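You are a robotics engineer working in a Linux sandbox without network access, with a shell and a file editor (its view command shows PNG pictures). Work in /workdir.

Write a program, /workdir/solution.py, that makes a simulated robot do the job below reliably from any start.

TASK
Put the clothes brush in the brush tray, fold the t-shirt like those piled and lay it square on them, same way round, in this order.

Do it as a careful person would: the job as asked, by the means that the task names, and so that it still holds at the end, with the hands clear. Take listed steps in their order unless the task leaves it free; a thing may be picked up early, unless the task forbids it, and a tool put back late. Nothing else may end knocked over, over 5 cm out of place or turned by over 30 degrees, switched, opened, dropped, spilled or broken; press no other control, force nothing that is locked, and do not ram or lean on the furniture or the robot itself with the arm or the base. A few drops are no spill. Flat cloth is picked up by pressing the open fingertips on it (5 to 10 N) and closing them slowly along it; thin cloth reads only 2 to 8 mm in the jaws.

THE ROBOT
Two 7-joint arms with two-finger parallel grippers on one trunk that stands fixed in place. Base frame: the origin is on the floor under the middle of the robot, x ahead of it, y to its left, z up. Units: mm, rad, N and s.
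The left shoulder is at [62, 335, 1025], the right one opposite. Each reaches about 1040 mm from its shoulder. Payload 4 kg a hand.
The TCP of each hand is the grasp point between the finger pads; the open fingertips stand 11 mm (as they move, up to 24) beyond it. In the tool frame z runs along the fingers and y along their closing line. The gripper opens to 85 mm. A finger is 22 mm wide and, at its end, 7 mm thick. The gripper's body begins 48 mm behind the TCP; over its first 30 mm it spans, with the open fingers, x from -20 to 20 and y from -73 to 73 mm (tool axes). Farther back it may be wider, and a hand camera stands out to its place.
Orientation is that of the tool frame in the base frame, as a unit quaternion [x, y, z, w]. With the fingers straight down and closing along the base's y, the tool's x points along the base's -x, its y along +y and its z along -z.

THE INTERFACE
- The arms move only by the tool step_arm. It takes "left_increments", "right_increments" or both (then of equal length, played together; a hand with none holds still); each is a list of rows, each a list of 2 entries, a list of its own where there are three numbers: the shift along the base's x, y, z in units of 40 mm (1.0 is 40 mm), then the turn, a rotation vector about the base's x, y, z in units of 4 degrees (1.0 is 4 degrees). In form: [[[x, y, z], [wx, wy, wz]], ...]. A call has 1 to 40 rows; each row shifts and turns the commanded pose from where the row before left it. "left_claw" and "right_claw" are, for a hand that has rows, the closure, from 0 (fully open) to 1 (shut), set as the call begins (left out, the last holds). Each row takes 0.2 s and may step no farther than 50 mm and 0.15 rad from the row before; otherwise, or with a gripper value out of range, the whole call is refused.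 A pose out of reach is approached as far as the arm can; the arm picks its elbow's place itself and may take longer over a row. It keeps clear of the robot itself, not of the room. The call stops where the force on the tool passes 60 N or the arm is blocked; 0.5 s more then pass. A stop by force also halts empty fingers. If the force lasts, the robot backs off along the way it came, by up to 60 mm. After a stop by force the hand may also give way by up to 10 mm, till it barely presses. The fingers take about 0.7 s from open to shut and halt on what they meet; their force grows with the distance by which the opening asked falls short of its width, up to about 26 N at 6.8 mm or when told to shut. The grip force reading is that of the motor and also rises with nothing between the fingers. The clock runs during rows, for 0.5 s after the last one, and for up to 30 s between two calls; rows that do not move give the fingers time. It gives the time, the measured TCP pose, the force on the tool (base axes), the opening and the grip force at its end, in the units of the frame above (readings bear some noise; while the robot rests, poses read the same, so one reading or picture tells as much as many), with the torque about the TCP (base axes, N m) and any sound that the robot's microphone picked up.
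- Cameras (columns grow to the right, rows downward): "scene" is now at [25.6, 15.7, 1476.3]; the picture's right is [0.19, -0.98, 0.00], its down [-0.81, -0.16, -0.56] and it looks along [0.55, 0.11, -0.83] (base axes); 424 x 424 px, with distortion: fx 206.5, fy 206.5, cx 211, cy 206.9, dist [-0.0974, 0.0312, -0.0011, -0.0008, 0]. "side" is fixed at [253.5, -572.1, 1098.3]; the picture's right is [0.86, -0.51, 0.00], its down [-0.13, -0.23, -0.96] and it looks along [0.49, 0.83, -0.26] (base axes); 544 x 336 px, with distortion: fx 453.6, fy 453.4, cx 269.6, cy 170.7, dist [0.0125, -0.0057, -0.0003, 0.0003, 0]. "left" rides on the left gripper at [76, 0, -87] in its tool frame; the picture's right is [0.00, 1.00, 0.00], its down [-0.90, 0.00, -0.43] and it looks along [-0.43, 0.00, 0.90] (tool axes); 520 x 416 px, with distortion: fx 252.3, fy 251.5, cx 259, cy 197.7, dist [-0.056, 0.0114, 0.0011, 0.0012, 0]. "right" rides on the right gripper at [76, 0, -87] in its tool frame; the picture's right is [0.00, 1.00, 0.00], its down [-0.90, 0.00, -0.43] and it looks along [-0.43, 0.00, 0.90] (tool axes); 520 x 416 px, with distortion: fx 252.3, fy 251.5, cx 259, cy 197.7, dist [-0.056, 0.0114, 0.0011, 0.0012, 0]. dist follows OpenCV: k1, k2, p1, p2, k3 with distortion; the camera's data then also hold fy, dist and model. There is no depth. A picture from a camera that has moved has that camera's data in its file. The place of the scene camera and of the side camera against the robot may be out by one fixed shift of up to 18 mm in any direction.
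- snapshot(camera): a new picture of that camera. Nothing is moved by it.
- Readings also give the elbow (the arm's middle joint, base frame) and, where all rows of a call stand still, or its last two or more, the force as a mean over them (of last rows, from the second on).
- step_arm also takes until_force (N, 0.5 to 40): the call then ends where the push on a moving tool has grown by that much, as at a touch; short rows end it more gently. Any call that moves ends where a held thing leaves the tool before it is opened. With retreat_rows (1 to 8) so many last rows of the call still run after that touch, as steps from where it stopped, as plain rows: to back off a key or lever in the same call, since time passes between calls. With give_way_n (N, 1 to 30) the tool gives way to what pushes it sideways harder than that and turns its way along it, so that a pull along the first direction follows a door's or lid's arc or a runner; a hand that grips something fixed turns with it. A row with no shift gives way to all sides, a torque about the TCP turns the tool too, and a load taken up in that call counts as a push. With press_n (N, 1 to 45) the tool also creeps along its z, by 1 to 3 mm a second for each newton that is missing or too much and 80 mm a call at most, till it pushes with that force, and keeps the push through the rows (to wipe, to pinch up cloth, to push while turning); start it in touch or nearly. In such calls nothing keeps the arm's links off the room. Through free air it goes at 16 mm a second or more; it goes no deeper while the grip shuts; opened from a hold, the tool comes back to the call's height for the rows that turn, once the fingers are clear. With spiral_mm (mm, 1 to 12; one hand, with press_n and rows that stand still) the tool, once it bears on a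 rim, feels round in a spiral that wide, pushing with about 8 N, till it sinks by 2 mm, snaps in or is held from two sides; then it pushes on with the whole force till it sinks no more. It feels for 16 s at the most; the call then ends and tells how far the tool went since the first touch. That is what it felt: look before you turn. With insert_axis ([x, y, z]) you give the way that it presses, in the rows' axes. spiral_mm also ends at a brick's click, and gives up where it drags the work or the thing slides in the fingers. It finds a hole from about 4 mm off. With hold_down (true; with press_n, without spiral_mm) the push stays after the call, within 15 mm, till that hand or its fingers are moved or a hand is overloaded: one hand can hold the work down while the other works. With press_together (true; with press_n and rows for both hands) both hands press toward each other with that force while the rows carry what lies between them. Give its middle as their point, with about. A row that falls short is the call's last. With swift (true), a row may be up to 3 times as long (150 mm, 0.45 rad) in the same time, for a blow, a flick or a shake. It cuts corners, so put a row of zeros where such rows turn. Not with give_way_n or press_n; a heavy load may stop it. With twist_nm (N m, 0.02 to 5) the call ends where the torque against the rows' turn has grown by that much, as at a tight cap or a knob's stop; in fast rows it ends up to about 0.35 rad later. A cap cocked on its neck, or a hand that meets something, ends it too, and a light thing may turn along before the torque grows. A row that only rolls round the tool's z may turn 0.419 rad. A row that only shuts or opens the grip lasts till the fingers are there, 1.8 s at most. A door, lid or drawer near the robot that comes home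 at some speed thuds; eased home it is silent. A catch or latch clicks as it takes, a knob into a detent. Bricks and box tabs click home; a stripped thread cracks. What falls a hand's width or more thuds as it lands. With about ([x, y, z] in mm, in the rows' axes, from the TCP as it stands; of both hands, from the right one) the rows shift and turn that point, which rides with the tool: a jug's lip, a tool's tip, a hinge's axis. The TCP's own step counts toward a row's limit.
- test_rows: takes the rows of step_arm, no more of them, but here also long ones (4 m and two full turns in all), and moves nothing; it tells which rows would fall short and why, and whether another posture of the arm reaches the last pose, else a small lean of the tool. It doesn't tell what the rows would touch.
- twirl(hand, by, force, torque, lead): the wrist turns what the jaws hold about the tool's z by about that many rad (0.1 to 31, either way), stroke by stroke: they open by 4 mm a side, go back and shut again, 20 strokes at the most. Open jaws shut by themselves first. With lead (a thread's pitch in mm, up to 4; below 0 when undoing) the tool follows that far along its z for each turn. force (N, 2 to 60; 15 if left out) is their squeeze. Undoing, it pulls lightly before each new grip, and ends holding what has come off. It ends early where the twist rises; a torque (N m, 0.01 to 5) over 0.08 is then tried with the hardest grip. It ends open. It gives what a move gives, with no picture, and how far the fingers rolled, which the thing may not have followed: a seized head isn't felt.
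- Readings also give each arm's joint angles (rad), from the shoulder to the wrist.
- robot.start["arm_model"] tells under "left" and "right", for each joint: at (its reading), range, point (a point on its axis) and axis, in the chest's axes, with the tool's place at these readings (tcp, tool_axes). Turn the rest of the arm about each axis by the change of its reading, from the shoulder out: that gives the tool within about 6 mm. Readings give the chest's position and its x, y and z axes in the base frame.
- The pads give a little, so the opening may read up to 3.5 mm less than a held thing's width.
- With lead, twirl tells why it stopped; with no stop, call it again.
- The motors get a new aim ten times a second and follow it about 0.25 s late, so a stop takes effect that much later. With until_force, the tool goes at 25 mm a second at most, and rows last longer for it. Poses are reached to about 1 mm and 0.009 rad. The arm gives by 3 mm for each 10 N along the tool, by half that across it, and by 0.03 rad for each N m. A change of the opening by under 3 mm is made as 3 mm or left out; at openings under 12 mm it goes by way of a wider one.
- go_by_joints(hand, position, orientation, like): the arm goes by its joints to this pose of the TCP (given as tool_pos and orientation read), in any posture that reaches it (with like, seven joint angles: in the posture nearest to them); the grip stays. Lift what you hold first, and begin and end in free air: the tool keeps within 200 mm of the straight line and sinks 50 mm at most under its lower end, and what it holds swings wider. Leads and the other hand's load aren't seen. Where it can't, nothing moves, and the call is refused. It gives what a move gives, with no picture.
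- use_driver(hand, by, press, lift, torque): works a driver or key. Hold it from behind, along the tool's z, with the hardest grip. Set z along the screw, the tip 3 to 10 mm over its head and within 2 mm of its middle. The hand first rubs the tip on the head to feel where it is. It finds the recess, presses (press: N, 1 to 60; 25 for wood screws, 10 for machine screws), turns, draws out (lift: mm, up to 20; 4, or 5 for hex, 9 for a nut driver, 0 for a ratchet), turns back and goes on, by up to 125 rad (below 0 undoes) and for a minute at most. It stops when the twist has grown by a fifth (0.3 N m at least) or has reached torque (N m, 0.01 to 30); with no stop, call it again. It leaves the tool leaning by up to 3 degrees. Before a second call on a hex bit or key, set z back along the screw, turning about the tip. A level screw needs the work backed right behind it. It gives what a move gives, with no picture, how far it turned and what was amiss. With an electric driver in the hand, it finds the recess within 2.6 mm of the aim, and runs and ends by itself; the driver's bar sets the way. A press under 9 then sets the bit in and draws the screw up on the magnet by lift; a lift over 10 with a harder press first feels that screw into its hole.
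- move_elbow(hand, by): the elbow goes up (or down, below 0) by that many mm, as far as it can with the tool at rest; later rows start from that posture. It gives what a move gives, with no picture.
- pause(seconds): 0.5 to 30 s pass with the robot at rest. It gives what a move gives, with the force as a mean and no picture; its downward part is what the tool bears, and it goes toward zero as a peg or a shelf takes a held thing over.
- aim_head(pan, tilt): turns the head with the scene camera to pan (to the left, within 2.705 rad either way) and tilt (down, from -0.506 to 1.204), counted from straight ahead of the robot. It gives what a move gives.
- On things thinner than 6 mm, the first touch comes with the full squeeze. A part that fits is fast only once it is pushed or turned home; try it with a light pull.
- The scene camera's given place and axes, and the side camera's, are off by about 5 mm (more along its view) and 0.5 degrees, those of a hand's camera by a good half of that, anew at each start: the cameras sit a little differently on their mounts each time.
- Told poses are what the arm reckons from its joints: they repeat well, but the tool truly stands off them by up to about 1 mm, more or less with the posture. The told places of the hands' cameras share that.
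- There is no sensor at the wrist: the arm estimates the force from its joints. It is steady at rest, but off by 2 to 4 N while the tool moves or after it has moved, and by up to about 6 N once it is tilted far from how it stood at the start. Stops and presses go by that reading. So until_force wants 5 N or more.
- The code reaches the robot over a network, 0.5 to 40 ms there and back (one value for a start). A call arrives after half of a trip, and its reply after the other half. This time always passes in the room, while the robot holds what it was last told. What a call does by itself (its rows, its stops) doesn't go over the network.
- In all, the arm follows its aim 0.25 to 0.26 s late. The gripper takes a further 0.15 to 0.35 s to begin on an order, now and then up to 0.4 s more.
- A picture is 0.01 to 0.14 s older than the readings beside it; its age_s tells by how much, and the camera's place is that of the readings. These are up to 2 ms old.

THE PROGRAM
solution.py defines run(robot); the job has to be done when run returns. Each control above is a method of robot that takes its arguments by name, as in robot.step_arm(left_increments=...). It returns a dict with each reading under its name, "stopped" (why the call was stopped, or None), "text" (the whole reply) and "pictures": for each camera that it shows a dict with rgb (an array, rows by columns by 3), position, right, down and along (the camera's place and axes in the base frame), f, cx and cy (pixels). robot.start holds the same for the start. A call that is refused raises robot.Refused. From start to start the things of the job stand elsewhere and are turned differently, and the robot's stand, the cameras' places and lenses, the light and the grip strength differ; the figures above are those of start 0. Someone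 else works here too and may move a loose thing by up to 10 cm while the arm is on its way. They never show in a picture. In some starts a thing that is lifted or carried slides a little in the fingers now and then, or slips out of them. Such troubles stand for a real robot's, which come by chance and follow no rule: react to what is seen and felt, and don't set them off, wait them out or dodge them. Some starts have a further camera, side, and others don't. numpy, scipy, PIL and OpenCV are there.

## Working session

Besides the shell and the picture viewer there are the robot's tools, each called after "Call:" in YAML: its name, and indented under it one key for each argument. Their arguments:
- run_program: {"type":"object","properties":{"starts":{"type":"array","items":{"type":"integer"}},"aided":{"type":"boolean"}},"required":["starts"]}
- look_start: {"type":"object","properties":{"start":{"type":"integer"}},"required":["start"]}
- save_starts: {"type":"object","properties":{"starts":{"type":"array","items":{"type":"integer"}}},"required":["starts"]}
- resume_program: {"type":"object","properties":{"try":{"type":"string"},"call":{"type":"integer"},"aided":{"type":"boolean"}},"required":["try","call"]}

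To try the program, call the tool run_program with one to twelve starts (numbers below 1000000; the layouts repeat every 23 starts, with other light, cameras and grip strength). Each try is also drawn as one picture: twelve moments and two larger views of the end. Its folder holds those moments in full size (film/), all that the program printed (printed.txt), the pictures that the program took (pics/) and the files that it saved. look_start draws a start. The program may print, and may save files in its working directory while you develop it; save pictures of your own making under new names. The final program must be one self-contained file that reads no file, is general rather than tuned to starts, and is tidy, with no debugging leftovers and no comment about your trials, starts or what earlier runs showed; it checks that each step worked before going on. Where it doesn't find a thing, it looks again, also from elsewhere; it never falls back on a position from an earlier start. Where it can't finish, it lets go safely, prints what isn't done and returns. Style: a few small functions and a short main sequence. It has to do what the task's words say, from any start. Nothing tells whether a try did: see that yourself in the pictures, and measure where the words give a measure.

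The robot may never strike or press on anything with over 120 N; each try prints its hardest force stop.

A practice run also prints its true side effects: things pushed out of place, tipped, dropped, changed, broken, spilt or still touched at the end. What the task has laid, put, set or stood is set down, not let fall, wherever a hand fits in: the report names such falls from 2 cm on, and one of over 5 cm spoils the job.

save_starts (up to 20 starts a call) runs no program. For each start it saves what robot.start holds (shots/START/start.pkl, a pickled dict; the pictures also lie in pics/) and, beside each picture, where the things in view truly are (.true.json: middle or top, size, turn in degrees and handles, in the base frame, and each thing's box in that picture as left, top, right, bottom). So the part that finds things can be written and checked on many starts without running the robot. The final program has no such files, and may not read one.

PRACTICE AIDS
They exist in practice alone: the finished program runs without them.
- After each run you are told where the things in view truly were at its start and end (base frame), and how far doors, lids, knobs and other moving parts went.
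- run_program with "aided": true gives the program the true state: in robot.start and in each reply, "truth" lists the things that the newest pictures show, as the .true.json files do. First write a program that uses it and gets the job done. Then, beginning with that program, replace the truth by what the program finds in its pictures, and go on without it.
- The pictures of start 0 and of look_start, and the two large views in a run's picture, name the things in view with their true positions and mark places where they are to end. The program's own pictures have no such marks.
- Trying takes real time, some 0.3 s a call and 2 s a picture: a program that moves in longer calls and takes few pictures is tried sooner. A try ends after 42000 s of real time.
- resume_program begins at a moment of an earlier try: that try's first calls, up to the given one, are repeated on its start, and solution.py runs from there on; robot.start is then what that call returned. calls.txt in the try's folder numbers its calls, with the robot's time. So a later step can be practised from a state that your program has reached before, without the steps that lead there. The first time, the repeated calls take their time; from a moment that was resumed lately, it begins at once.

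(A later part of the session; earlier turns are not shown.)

```bash
mkdir -p /workdir/dev && cd /workdir && cat > dev/lib.py <<'EOF'
import numpy as np, cv2, time, json, pickle
from scipy.spatial.transform import Rotation as Rot, Slerp

def unit(v):
    v=np.asarray(v,float); return v/np.linalg.norm(v)

def frame(z, y):
    z=unit(z); y=np.asarray(y,float); y=unit(y-z*(y@z))
    return Rot.from_matrix(np.column_stack([np.cross(y,z),y,z]))

def down(yaw=0, lean=0, roll=0):
    """deg; lean>0: fingers point outward along heading yaw"""
    return Rot.from_euler('z',yaw,degrees=True)*Rot.from_euler('y',-lean,degrees=True)*Rot.from_euler('z',roll,degrees=True)*Rot.from_quat([0,1,0,0])

class Bot:
    def __init__(s, robot):
        s.r=robot; s.last=robot.start; s.n=0
        s.cmd={h:(s.pos(h), s.rot(h)) for h in ('left','right')}
    def pos(s,h): return np.array(s.last[h+'_tool_pos'],float)
    def rot(s,h): return Rot.from_quat(s.last[h+'_orientation'])
    def sync(s,h): s.cmd[h]=(s.pos(h),s.rot(h))
    def log(s,tag,hands=('left','right')):
        L=s.last
        print(tag,'t=%.1f'%L['time'],'stop:',L['stopped'],*[f"| {h[0]} {L[h+'_tool_pos']} F{L[h+'_ft_force']} w{L[h+'_grip_width']} g{L[h+'_grip_force']}" for h in hands])
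    def play(s, paths, claw=None, tag='', **kw):
        n=len(next(iter(paths.values())))
        for a in range(0,n,40):
            args=dict(kw)
            for h,P in paths.items():
                p,R=s.cmd[h]; rows=[]
                for q,Q in P[a:a+40]:
                    rows.append([((q-p)/40).tolist(),((Q*R.inv()).as_rotvec()/np.radians(4)).tolist()]); p,R=q,Q
                args[h+'_increments']=rows; s.cmd[h]=(p,R)
                if claw is not None:
                    c=claw[h] if isinstance(claw,dict) else claw
                    if c is not None: args[h+'_claw']=c
            s.last=s.r.step_arm(**args)
            s.log(tag,list(paths))
            for h in paths:
                if s.last['stopped'] or 'press_n' in kw or np.linalg.norm(s.pos(h)-s.cmd[h][0])>8:
                    s.sync(h)
            if s.last['stopped']: break
        return s.last
    def move(s, step=40, turn=0.13, claw=None, tag='move', hold=0, kw={}, **goals):
        """goals: hand -> (p,R) or list of them"""
        goals={h:(g if isinstance(g,list) else [g]) for h,g in goals.items()}
        paths={h:[] for h in goals}; cur=dict(s.cmd)
        for k in range(len(next(iter(goals.values())))):
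            G={h:(np.asarray(g[k][0],float) if g[k][0] is not None else cur[h][0], g[k][1] if g[k][1] is not None else cur[h][1]) for h,g in goals.items()}
            n=max(1,*[int(np.ceil(max(np.linalg.norm(G[h][0]-cur[h][0])/step,(G[h][1]*cur[h][1].inv()).magnitude()/turn))) for h in G])
            for h in G:
                rv=(G[h][1]*cur[h][1].inv()).as_rotvec()
                paths[h]+=[(cur[h][0]+(G[h][0]-cur[h][0])*i/n, Rot.from_rotvec(rv*i/n)*cur[h][1]) for i in range(1,n+1)]
                cur[h]=G[h]
        for h in paths: paths[h]+=[paths[h][-1]]*hold
        return s.play(paths,claw,tag,**kw)
    def still(s,hands,n=1,claw=None,tag='still',**kw):
        return s.play({h:[s.cmd[h]]*n for h in hands},claw,tag,**kw)
    def snap(s,*cams):
        out=[]
        for c in cams:
            r=s.r.snapshot(camera=c); out.append(r['pictures'][c])
            if 'truth' in r:
                for t in r['truth']:
                    if 'corners' in t: print('   truth',{k:v for k,v in t.items() if k not in('box','name')})
        return out
    def truth(s,name):
        return [t for t in s.r.start['truth'] if t['name']==name]
EOF
cat > dev/e1.py <<'EOF'
def run(robot):
    print(robot.start.keys()); print(robot.start.get('truth'))
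    b=Bot(robot)
    b.move(left=([560,630,930],down(0,-20)))
    print(b.last['text']); print(b.last.keys(), b.last['pictures'].keys())
    b.snap('left')
    b.move(left=([420,630,800],down(0,50)))
    b.snap('left')
    b.move(left=[([450,560,900],down(0,20)),([520,450,830],down(70,35))])
    b.snap('left')
    b.move(left=([800,320,860],down(0,20)))
    b.snap('left')
    b.move(left=([520,330,790],down(0,0)))
    b.snap('left')
    b.move(left=([520,330,745],down(0,0)),step=5,kw=dict(until_force=5))
    print(b.last['text'])
    b.still(['left'],3,press_n=7)
    for c in (0.25,0.5,0.75,1):
        b.still(['left'],2,claw=c,press_n=7)
    print(b.last['text'])
    b.snap('left','side')
    b.move(left=([520,330,800],None),step=15)
    b.snap('left','side')
    b.move(left=([560,330,900],None),step=20)
    b.snap('left','side','scene','right')
    b.move(left=([600,330,1050],None),step=20)
    b.snap('left','side','scene','right')
EOF
cat dev/lib.py dev/e1.py > solution.py
```

```text
(no output)
```

Call:
run_program:
  starts: [0]
  aided: true

```text
start 0: the program ran to its end; ended at 37 s after 31 calls; force stops 0; side effects: camp tee is still touched; picture: runs/003_start0/film.png
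truly, at the start (base frame, mm): clothes brush middle [692.0, 77.0, 754.0], turned 13.0 degrees; brush tray top [717.0, -78.0, 744.0], turned 9.0 degrees; orange camp t-shirt middle [704.0, 292.0, 742.0], its own corners (two of the hem, then the upper outer ends) [[441.0, 403.0, 742.0], [515.0, 78.0, 742.0], [872.0, 71.0, 743.0], [760.0, 563.0, 743.0]], the middle of its top edge [901.0, 337.0, 742.0], 100% lying open; folded camp t-shirt middle [538.0, 631.0, 771.0], turned -90.0 degrees; folded camp t-shirt middle [537.0, 620.0, 750.0], turned -92.0 degrees; brush tray middle [717.0, -78.0, 754.0], turned 9.0 degrees
truly, at the end (base frame, mm): clothes brush middle [692.0, 77.0, 754.0], turned 13.0 degrees; brush tray top [717.0, -78.0, 744.0], turned 9.0 degrees; orange camp t-shirt middle [646.0, 319.0, 851.0], its own corners (two of the hem, then the upper outer ends) [[526.0, 365.0, 1012.0], [569.0, 343.0, 821.0], [700.0, 139.0, 742.0], [534.0, 376.0, 746.0]], the middle of its top edge [795.0, 375.0, 742.0], 33% lying open; brush tray middle [717.0, -78.0, 754.0], turned 9.0 degrees; folded camp t-shirt middle [538.0, 631.0, 771.0], turned -90.0 degrees; folded camp t-shirt middle [537.0, 620.0, 750.0], turned -92.0 degrees
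n_corners': [[484.0, 363.0, 864.0], [482.0, 240.0, 742.0], [813.0, 86.0, 743.0], [713.0, 542.0, 742.0]], 'lies_open': 0.75, 'neck': [888.0, 341.0, 742.0]}
   truth {'centre': [690.0, 308.0, 772.0], 'corners': [[884.0, 397.0, 742.0], [700.0, 545.0, 743.0], [482.0, 240.0, 742.0], [803.0, 79.0, 743.0]], 'top_z': 896.0, 'own_corners': [[484.0, 363.0, 864.0], [482.0, 240.0, 742.0], [813.0, 86.0, 743.0], [713.0, 542.0, 742.0]], 'lies_open': 0.75, 'neck': [888.0, 341.0, 742.0]}
   truth {'centre': [690.0, 308.0, 772.0], 'corners': [[884.0, 397.0, 742.0], [700.0, 545.0, 743.0], [482.0, 240.0, 742.0], [803.0, 79.0, 743.0]], 'top_z': 896.0, 'own_corners': [[484.0, 363.0, 864.0], [482.0, 240.0, 742.0], [813.0, 86.0, 743.0], [713.0, 542.0, 742.0]], 'lies_open': 0.75, 'neck': [888.0, 341.0, 742.0]}
   truth {'centre': [690.0, 308.0, 772.0], 'corners': [[884.0, 397.0, 742.0], [700.0, 545.0, 743.0], [482.0, 240.0, 742.0], [803.0, 79.0, 743.0]], 'top_z': 896.0, 'own_corners': [[484.0, 363.0, 864.0], [482.0, 240.0, 742.0], [813.0, 86.0, 743.0], [713.0, 542.0, 742.0]], 'lies_open': 0.75, 'neck': [888.0, 341.0, 742.0]}
move t=36.5 stop: None | l [598.7, 330.3, 1047.3] F[0.3, 0.4, 0.2] w6.4 g12.1
   truth {'centre': [646.0, 319.0, 851.0], 'corners': [[822.0, 327.0, 742.0], [631.0, 403.0, 741.0], [525.0, 356.0, 1020.0], [689.0, 133.0, 743.0]], 'top_z': 1046.0, 'own_corners': [[526.0, 365.0, 1012.0], [569.0, 343.0, 821.0], [700.0, 139.0, 742.0], [534.0, 376.0, 746.0]], 'lies_open': 0.33, 'neck': [795.0, 375.0, 742.0]}
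   truth {'centre': [646.0, 319.0, 851.0], 'corners': [[822.0, 327.0, 742.0], [631.0, 403.0, 741.0], [525.0, 356.0, 1020.0], [689.0, 133.0, 743.0]], 'top_z': 1046.0, 'own_corners': [[526.0, 365.0, 1012.0], [569.0, 343.0, 821.0], [700.0, 139.0, 742.0], [534.0, 376.0, 746.0]], 'lies_open': 0.33, 'neck': [795.0, 375.0, 742.0]}
   truth {'centre': [646.0, 319.0, 851.0], 'corners': [[822.0, 327.0, 742.0], [631.0, 403.0, 741.0], [525.0, 356.0, 1020.0], [689.0, 133.0, 743.0]], 'top_z': 1046.0, 'own_corners': [[526.0, 365.0, 1012.0], [569.0, 343.0, 821.0], [700.0, 139.0, 742.0], [534.0, 376.0, 746.0]], 'lies_open': 0.33, 'neck': [795.0, 375.0, 742.0]}
   truth {'centre': [646.0, 319.0, 851.0], 'corners': [[822.0, 327.0, 742.0], [631.0, 403.0, 741.0], [525.0, 356.0, 1020.0], [689.0, 133.0, 743.0]], 'top_z': 1046.0, 'own_corners': [[526.0, 365.0, 1012.0], [569.0, 343.0, 821.0], [700.0, 139.0, 742.0], [534.0, 376.0, 746.0]], 'lies_open': 0.33, 'neck': [795.0, 375.0, 742.0]}
```

```bash
cd /workdir; ls runs runs/003_start0 runs/003_start0/pics | head -120; grep -v truth runs/003_start0/printed.txt | cut -c1-260 | head -90
```

```text
runs:
003_start0

runs/003_start0:
calls.txt
film
film.png
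pics
printed.txt
solution.py

runs/003_start0/pics:
000_left.json
000_left.png
000_right.json
000_right.png
000_scene.json
000_scene.png
000_side.json
000_side.png
002_left.json
002_left.png
005_left.json
005_left.png
008_left.json
008_left.png
010_left.json
010_left.png
013_left.json
013_left.png
022_left.json
022_left.png
023_side.json
023_side.png
025_left.json
025_left.png
026_side.json
026_side.png
028_left.json
028_left.png
029_side.json
029_side.png
030_scene.json
030_scene.png
031_right.json
031_right.png
033_left.json
033_left.png
034_side.json
034_side.png
035_scene.json
035_scene.png
036_right.json
036_right.png
[{'name': 'clothes brush', 'centre': [692.0, 77.0, 754.0], 'size': [130.0, 40.0, 28.0], 'yaw': 13.0, 'tilt': 0, 'foot_top_z': [740.0, 768.0]}, {'name': 'brush tray', 'top': [717.0, -78.0, 744.0], 'size': [152.0, 72.0], 'yaw': 9.0}, {'name': 'orange camp t-shir
move t=2.0 stop: None | l [560.0, 630.3, 929.6] F[1.8, -1.1, -1.1] w85.2 g0.2
time: 2.0
left_tool_pos: [560.0, 630.3, 929.6]
left_orientation: [0.001, 0.985, -0.001, -0.174]
left_ft_force: [1.8, -1.1, -1.1]
left_moment: [0.32, 0.28, -0.18]
left_grip_width: 85.2
left_grip_force: 0.2
left_joint angles: [-0.302, 1.068, 0.639, 0.604, -0.337, 1.848, -2.463]
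left_elbow: [411.9, 446.0, 1223.9]
right_tool_pos: [453.0, -78.9, 1062.7]
right_orientation: [-0.001, 1.0, 0.001, 0.001]
right_ft_force: [0.1, -0.2, -0.1]
right_moment: [-0.01, 0.02, 0.01]
right_grip_width: 85.2
right_grip_force: 0.1
right_joint angles: [0.325, 0.405, -0.377, 1.325, 0.147, 1.438, 2.45]
right_elbow: [217.1, -283.2, 1411.8]
left joints allow a turn about the tool's z of: [5.934, -0.698]
chest position: [-0.1, -0.1, 1024.8]
chest axes: [[1.0, 0.0, 0.0], [0.0, 1.0, 0.0001], [0.0, -0.0001, 1.0]]
head pan, tilt: [0.19, 0.977]
move t=5.5 stop: None | l [419.9, 630.2, 800.5] F[2.5, -0.3, 2.1] w85.2 g0.1
move t=11.5 stop: None | l [520.3, 449.9, 830.4] F[2.2, -1.2, -0.3] w85.2 g0.1
move t=14.0 stop: None | l [799.8, 319.4, 859.0] F[2.1, -2.2, 0.7] w85.2 g0.0
move t=16.9 stop: None | l [521.4, 328.9, 789.9] F[2.2, -0.4, -1.0] w85.2 g0.2
move t=19.3 stop: stopped in row 9 (left hand): the force on the tool changed by as much as was asked; the commanded pose now lies on the row's line, as far along as the tool got | l [521.2, 329.3, 753.7] F[1.4, -0.7, 3.2] w85.2 g0.7
time: 19.3
left_tool_pos: [521.2, 329.3, 753.7]
left_orientation: [-0.001, 1.0, -0.002, 0.001]
left_ft_force: [1.4, -0.7, 3.2]
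left_moment: [0.22, 0.02, 0.0]
left_grip_width: 85.2
left_grip_force: 0.7
left_joint angles: [-0.298, 0.829, -0.459, 1.796, -2.574, -0.649, -0.494]
left_elbow: [353.0, 426.0, 1310.8]
right_tool_pos: [452.9, -78.9, 1062.5]
right_orientation: [-0.001, 1.0, 0.0, 0.0]
right_ft_force: [-0.3, -0.7, -0.6]
right_moment: [0.0, -0.08, -0.01]
right_grip_width: 85.2
right_grip_force: 0.0
right_joint angles: [0.325, 0.407, -0.377, 1.323, 0.147, 1.438, 2.45]
right_elbow: [217.1, -283.2, 1411.8]
left joints allow a turn about the tool's z of: [4.014, -2.967]
chest position: [-0.1, -0.0, 1024.8]
chest axes: [[1.0, 0.0, 0.0], [0.0, 1.0, 0.0], [0.0, 0.0, 1.0]]
head pan, tilt: [0.19, 0.977]
stopped in row 9 (left hand): the force on the tool changed by as much as was asked; the commanded pose now lies on the row's line, as far along as the tool got
still t=20.4 stop: None | l [521.2, 329.2, 753.3] F[1.7, -0.1, 6.9] w85.2 g0.1
still t=21.9 stop: None | l [522.8, 328.9, 760.0] F[1.1, 0.6, 9.4] w64.8 g2.5
still t=23.4 stop: None | l [522.4, 329.0, 764.6] F[2.9, -1.3, 7.4] w42.0 g1.3
still t=25.1 stop: None | l [522.0, 328.9, 766.6] F[1.4, -1.2, 8.4] w20.0 g1.1
still t=30.8 stop: None | l [521.5, 329.2, 766.7] F[-0.2, -0.7, 7.0] w6.4 g11.9
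time: 30.8
left_tool_pos: [521.5, 329.2, 766.7]
left_orientation: [0.001, 1.0, 0.0, 0.002]
left_ft_force: [-0.2, -0.7, 7.0]
left_mean force: [-0.09, -0.67, 7.06]
left_moment: [0.01, 0.21, 0.08]
left_grip_width: 6.4
left_grip_force: 11.9
left_joint angles: [-0.307, 0.806, -0.476, 1.791, -2.583, -0.679, -0.487]
left_elbow: [346.1, 427.0, 1317.9]
right_tool_pos: [452.8, -78.9, 1062.6]
right_orientation: [-0.001, 1.0, 0.0, 0.0]
right_ft_force: [-0.3, -0.9, -0.8]
right_mean force: [-0.34, -0.93, -0.8]
right_moment: [0.02, -0.05, -0.01]
right_grip_width: 85.2
right_grip_force: 0.1
right_joint angles: [0.325, 0.407, -0.377, 1.323, 0.147, 1.438, 2.45]
right_elbow: [217.1, -283.2, 1411.8]
left joints allow a turn about the tool's z of: [4.014, -2.967]
chest position: [-0.2, -0.1, 1024.8]
chest axes: [[1.0, 0.0, 0.0001], [0.0, 1.0, 0.0001], [-0.0001, -0.0001, 1.0]]
head pan, tilt: [0.19, 0.977]
move t=32.7 stop: None | l [518.9, 330.0, 796.6] F[1.6, -1.0, 1.2] w6.4 g12.0
move t=34.4 stop: None | l [558.3, 330.3, 897.7] F[2.7, 0.0, 1.4] w6.4 g11.6
move t=36.5 stop: None | l [598.7, 330.3, 1047.3] F[0.3, 0.4, 0.2] w6.4 g12.1
```

View /workdir/runs/003_start0/film.png

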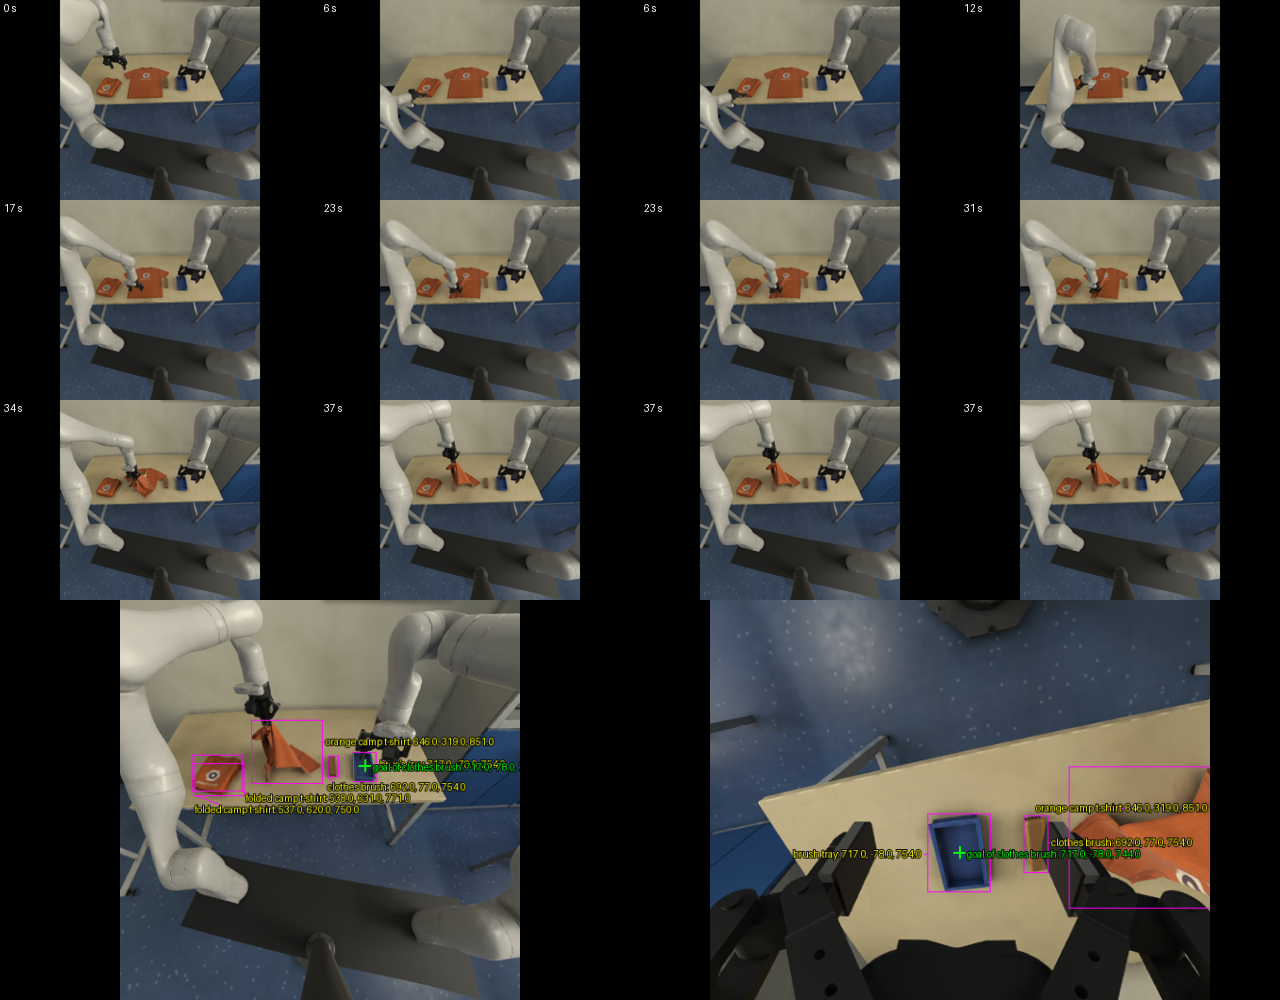

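```bash
cd /workdir; cat > dev/mont.py <<'EOF'
import sys, glob, cv2, numpy as np, os
# usage: mont.py run_dir out cols width pattern...
d,out,cols,w=sys.argv[1],sys.argv[2],int(sys.argv[3]),int(sys.argv[4])
fs=[]
for p in sys.argv[5:]:
    fs+=sorted(glob.glob(f'{d}/{p}.png'))
ims=[]
for f in fs:
    im=cv2.imread(f); s=w/im.shape[1]
    im=cv2.resize(im,None,fx=s,fy=s,interpolation=cv2.INTER_AREA if s<1 else cv2.INTER_CUBIC)[:, :w]
    cv2.putText(im,os.path.basename(f)[:-4],(4,16),0,0.55,(0,255,255),1); ims.append(im)
rows=[]
for r in range(0,len(ims),cols):
    R=ims[r:r+cols]; h=max(i.shape[0] for i in R)
    row=np.zeros((h,w*cols,3),np.uint8)
    for k,i in enumerate(R): row[:i.shape[0],k*w:k*w+i.shape[1]]=i
    rows.append(row)
cv2.imwrite(out,np.vstack(rows)); print(len(ims))
EOF
python3 dev/mont.py runs/003_start0/pics pics/a.png 3 520 002_left 005_left 008_left 010_left 013_left 022_left 025_left 028_left 033_left '02*_side' 034_side; ls -la --time-style=full-iso runs/003_start0; cat runs/003_start0/calls.txt | cut -c1-150 | head
```

```text
13
total 820
drwxr-xr-x 4 agent agent   4096 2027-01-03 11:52:30.079210208 +0000 .
drwxr-xr-x 3 agent agent   4096 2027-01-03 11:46:26.695194881 +0000 ..
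-rw-r--r-- 1 agent agent    576 1970-01-01 00:00:00.000000000 +0000 calls.txt
drwxr-xr-x 2 agent agent   4096 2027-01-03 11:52:30.043210207 +0000 film
-rw-r--r-- 1 agent agent 795797 1970-01-01 00:00:00.000000000 +0000 film.png
drwxr-xr-x 2 agent agent   4096 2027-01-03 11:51:44.862414236 +0000 pics
-rw-r--r-- 1 agent agent  11298 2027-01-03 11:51:44.871208302 +0000 printed.txt
-rw-r--r-- 1 agent agent   4507 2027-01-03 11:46:26.703213121 +0000 solution.py
1 2.0 s step_arm
2 2.0 s snapshot
3 5.5 s step_arm
4 5.5 s snapshot
5 11.5 s step_arm
6 11.5 s snapshot
7 14.0 s step_arm
8 14.0 s snapshot
9 16.9 s step_arm
10 16.9 s snapshot
```

View /workdir/pics/a.png

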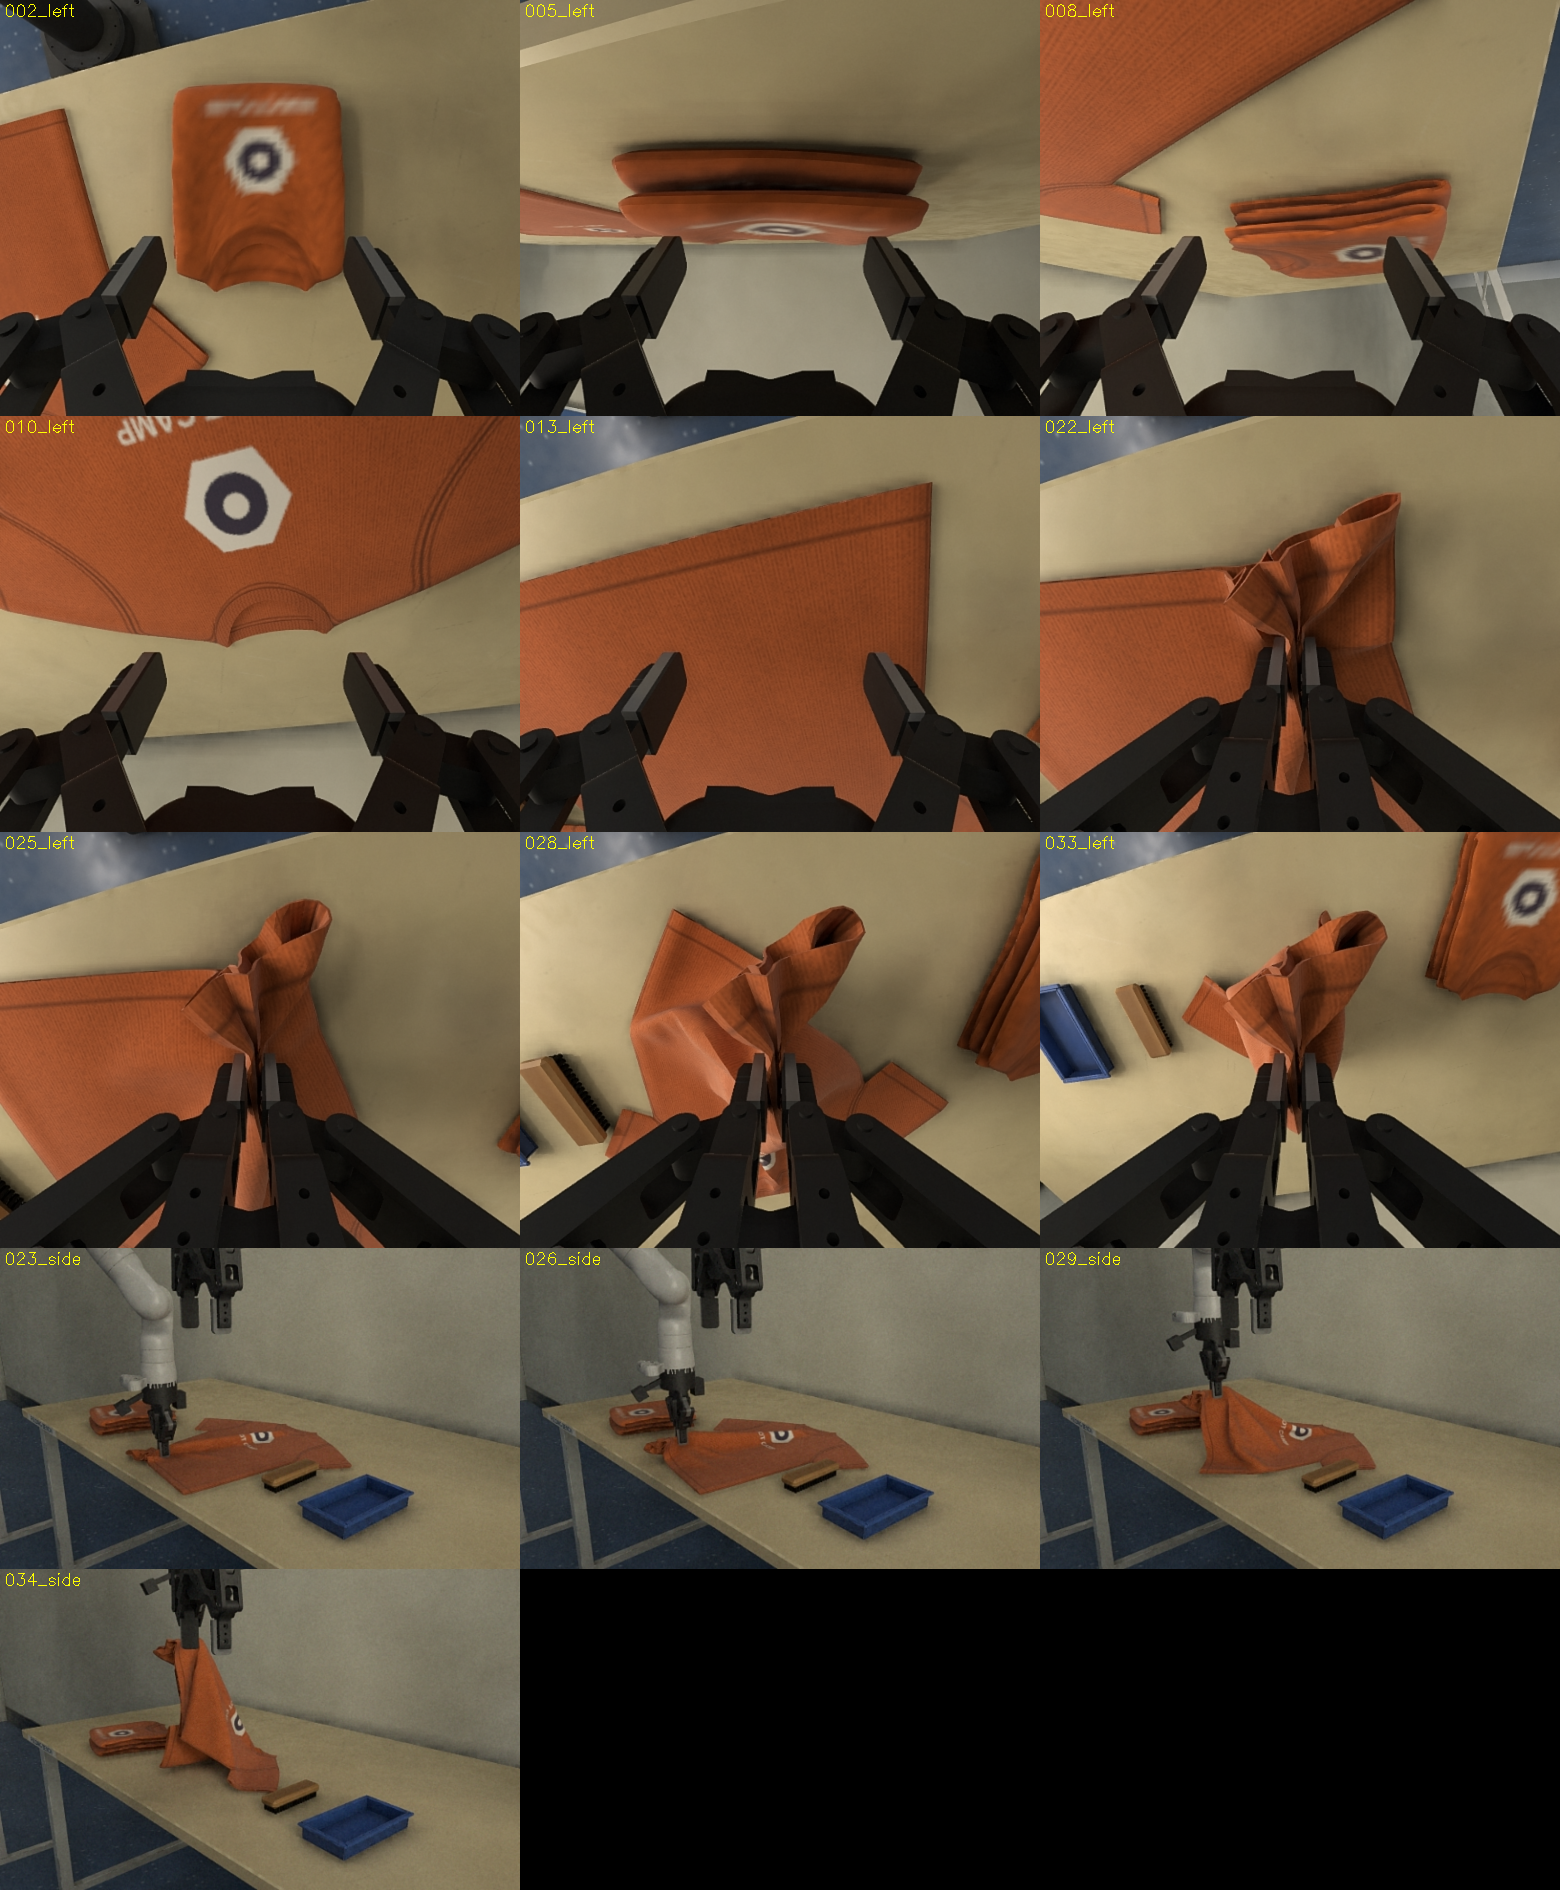

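```bash
cd /workdir; which gcc g++ cc clang; python3 -c "import numba" ; python3 -c "import matplotlib; print('mpl')"; cat > dev/vis.py <<'EOF'
import numpy as np, cv2, json
def load(path):
    c=json.load(open(path+'.json')); c={k:(np.array(v) if isinstance(v,list) else v) for k,v in c.items()}
    c['rgb']=cv2.imread(path+'.png')[:,:,::-1].copy(); return c
def project(c,P):
    d=np.asarray(P,float)-c['position']; z=d@c['along']; x=d@c['right']/z; y=d@c['down']/z
    k1,k2,p1,p2,k3=c['dist']; r=x*x+y*y; g=1+k1*r+k2*r*r+k3*r**3
    u=c['f']*(x*g+2*p1*x*y+p2*(r+2*x*x))+c['cx']; v=c['fy']*(y*g+p1*(r+2*y*y)+2*p2*x*y)+c['cy']
    bad=(z<1)|(r>3)
    return np.stack([np.where(bad,-1e3,u),np.where(bad,-1e3,v)],-1)
def rect(c,z,o,ang,ur,vr,res=1):
    """image with u up, v left"""
    u,v=np.meshgrid(np.arange(ur[1],ur[0],-res),np.arange(vr[1],vr[0],-res),indexing='ij')
    ca,sa=np.cos(ang),np.sin(ang)
    P=np.stack([o[0]+u*ca-v*sa,o[1]+u*sa+v*ca,np.full(u.shape,z)],-1)
    m=project(c,P).astype(np.float32)
    return cv2.remap(c['rgb'],m[...,0],m[...,1],cv2.INTER_LINEAR)
def grid(im,ur,vr,res=1,step=50):
    im=im[:,:,::-1].copy(); ov=im.copy()
    for u in range(int(np.ceil(ur[0]/step))*step,int(ur[1]),step):
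        r=int((ur[1]-u)/res); cv2.line(ov,(0,r),(im.shape[1],r),(255,255,255),1); cv2.putText(im,str(u),(2,r-2),0,0.35,(0,255,255),1)
    for v in range(int(np.ceil(vr[0]/step))*step,int(vr[1]),step):
        r=int((vr[1]-v)/res); cv2.line(ov,(r,0),(r,im.shape[0]),(255,255,255),1); cv2.putText(im,str(v),(r+2,10),0,0.35,(0,255,255),1)
    return cv2.addWeighted(im,0.8,ov,0.2,0)
EOF
python3 - <<'EOF'
import sys; sys.path.insert(0,'dev')
from vis import *
o=np.array([478,240.5]); a=np.arctan2(337-240.5,901-478)
ims=[grid(rect(load(p),743,o,a,(-60,500),(-290,290),0.8),(-60,500),(-290,290),0.8) for p in ('shots/0/pics/000_left','runs/003_start0/pics/010_left')]
top=np.hstack(ims)
z=[cv2.resize(cv2.imread(f'runs/003_start0/pics/{n}_left.png')[50:260,130:390],(725,586),interpolation=cv2.INTER_CUBIC) for n in ('022','028')]
cv2.imwrite('pics/a.png',np.vstack([top,np.hstack(z)]))
EOF
```

```text
which: no gcc in (/usr/local/sbin:/usr/local/bin:/usr/sbin:/usr/bin:/sbin:/bin)
which: no g++ in (/usr/local/sbin:/usr/local/bin:/usr/sbin:/usr/bin:/sbin:/bin)
which: no cc in (/usr/local/sbin:/usr/local/bin:/usr/sbin:/usr/bin:/sbin:/bin)
which: no clang in (/usr/local/sbin:/usr/local/bin:/usr/sbin:/usr/bin:/sbin:/bin)
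Traceback (most recent call last):
  File "<string>", line 1, in <module>
    import numba
ModuleNotFoundError: No module named 'numba'
Traceback (most recent call last):
  File "<string>", line 1, in <module>
    import matplotlib; print('mpl')
    ^^^^^^^^^^^^^^^^^
ModuleNotFoundError: No module named 'matplotlib'
```

View /workdir/pics/a.png

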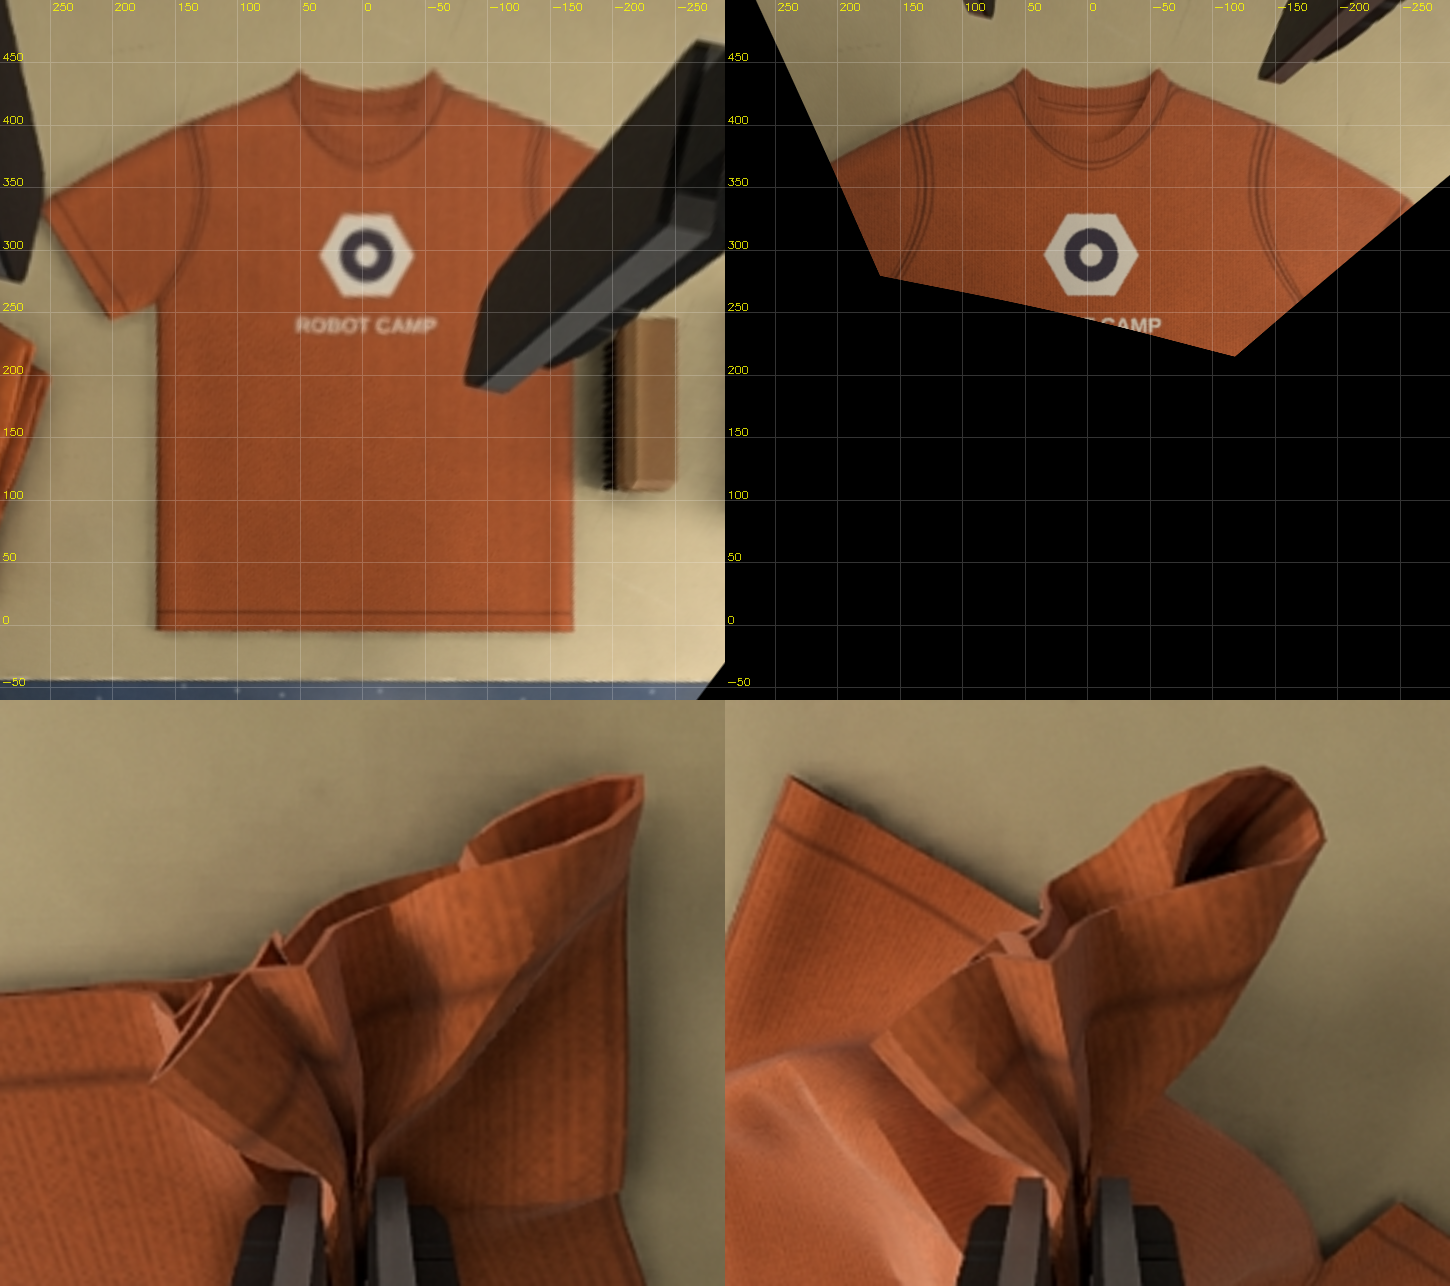

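```bash
cd /workdir; python3 - <<'EOF'
s=open('dev/lib.py').read()
s=s.replace("print(tag,'t=%.1f'%L['time'],'stop:',L['stopped'],","print(tag,'t=%.1f'%L['time'],'wall=%d'%(time.time()-T0),(L['stopped'] or '')[:70],")
s=s.replace("def unit(v):","T0=time.time()\ndef unit(v):")
s=s.replace("""            if 'truth' in r:
                for t in r['truth']:
                    if 'corners' in t: print('   truth',{k:v for k,v in t.items() if k not in('box','name')})
""","""        for t in r.get('truth',[]):
            if 'corners' in t: print('   truth',*[(k,np.round(t[k]).astype(int).tolist()) for k in ('own_corners','neck','top_z')])
""")
s+='''
class Frame:
    def __init__(s,o,yaw):
        s.o=np.array([o[0],o[1],740.]); s.yaw=yaw; s.R=Rot.from_euler('z',yaw,degrees=True)
    def p(s,u,v,h): return s.o+s.R.apply([u,v,h])
    def tip(s,u,v,h,lean=0,side=0,roll=180,ext=24):
        """pose with the fingertips at (u,v,h); side>0: fingers point toward +v"""
        R=s.R*Rot.from_euler('x',side,degrees=True)*down(0,lean,roll)
        return s.p(u,v,h)-R.apply([0,0,ext]),R
    def local(s,P): return s.R.inv().apply(np.asarray(P,float)-s.o)
def shirt_frame(b):
    t=b.truth('orange camp t-shirt')[0]; c=np.array(t['own_corners']); o=(c[0]+c[1])/2; d=np.array(t['neck'])-o
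    return Frame(o,np.degrees(np.arctan2(d[1],d[0])))
'''
open('dev/lib.py','w').write(s)
EOF
cat > dev/e2.py <<'EOF'
def run(robot):
    b=Bot(robot); F=shirt_frame(b); print(F.o,F.yaw)
    first=F.yaw>10
    W=42 if first else 60
    LL,LR=42,15; UL,UR=388,35
    def both(v,h,side=0,st=0): return dict(left=F.tip(UL+st,v,h,LL,side),right=F.tip(UR,v,h,LR,side))
    def path(pts,**k):
        P=[both(*p) for p in pts]; return b.move(left=[p['left'] for p in P],right=[p['right'] for p in P],**k)
    # roll the hands round
    paths={}
    for h,sg in (('left',1),('right',-1)):
        p,R=b.cmd[h]; paths[h]=[(p,R*Rot.from_rotvec([0,0,sg*np.pi*i/8])) for i in range(1,9)]
    b.play(paths,claw=1-W/85,tag='roll'); print(b.last['left_joint angles'],b.last['right_joint angles'])
    path([(-92,150),(-92,40)],step=48)
    print(b.last['left_joint angles'],b.last['right_joint angles'])
    b.snap('left','right','side')
    b.move(left=F.tip(UL,-92,11,LL),right=F.tip(UR,-92,6,LR),step=15)
    b.still(['left','right'],2,press_n=7,tag='press')
    b.still(['left','right'],2,claw=1,press_n=7,tag='shut')
    b.snap('left','right','side')
    path([(-92,100,0,3)],step=25)
    b.snap('left','right','side')
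    path([(-92,370,0,3)],step=35)
    b.snap('left','right','side','scene')
    path([(-68,345,0,3),(100,185,0,3)],step=25)
    b.snap('left','right','side','scene')
    path([(30,130,0,3)],step=25)
    b.snap('side')
    path([(-30,70,0,3),(-72,14,0,3)],step=20)
    b.snap('left','right','side','scene')
    b.still(['left','right'],1,claw=0.7)
    path([(-110,18),(-120,150)],step=30)
    b.snap('left','right','side','scene')
    b.move(left=F.tip(250,0,280,25),right=F.tip(35,-300,250,15),step=48,claw=0)
    b.snap('left','side')
EOF
cat dev/lib.py dev/e2.py > solution.py
```

```text
(no output)
```

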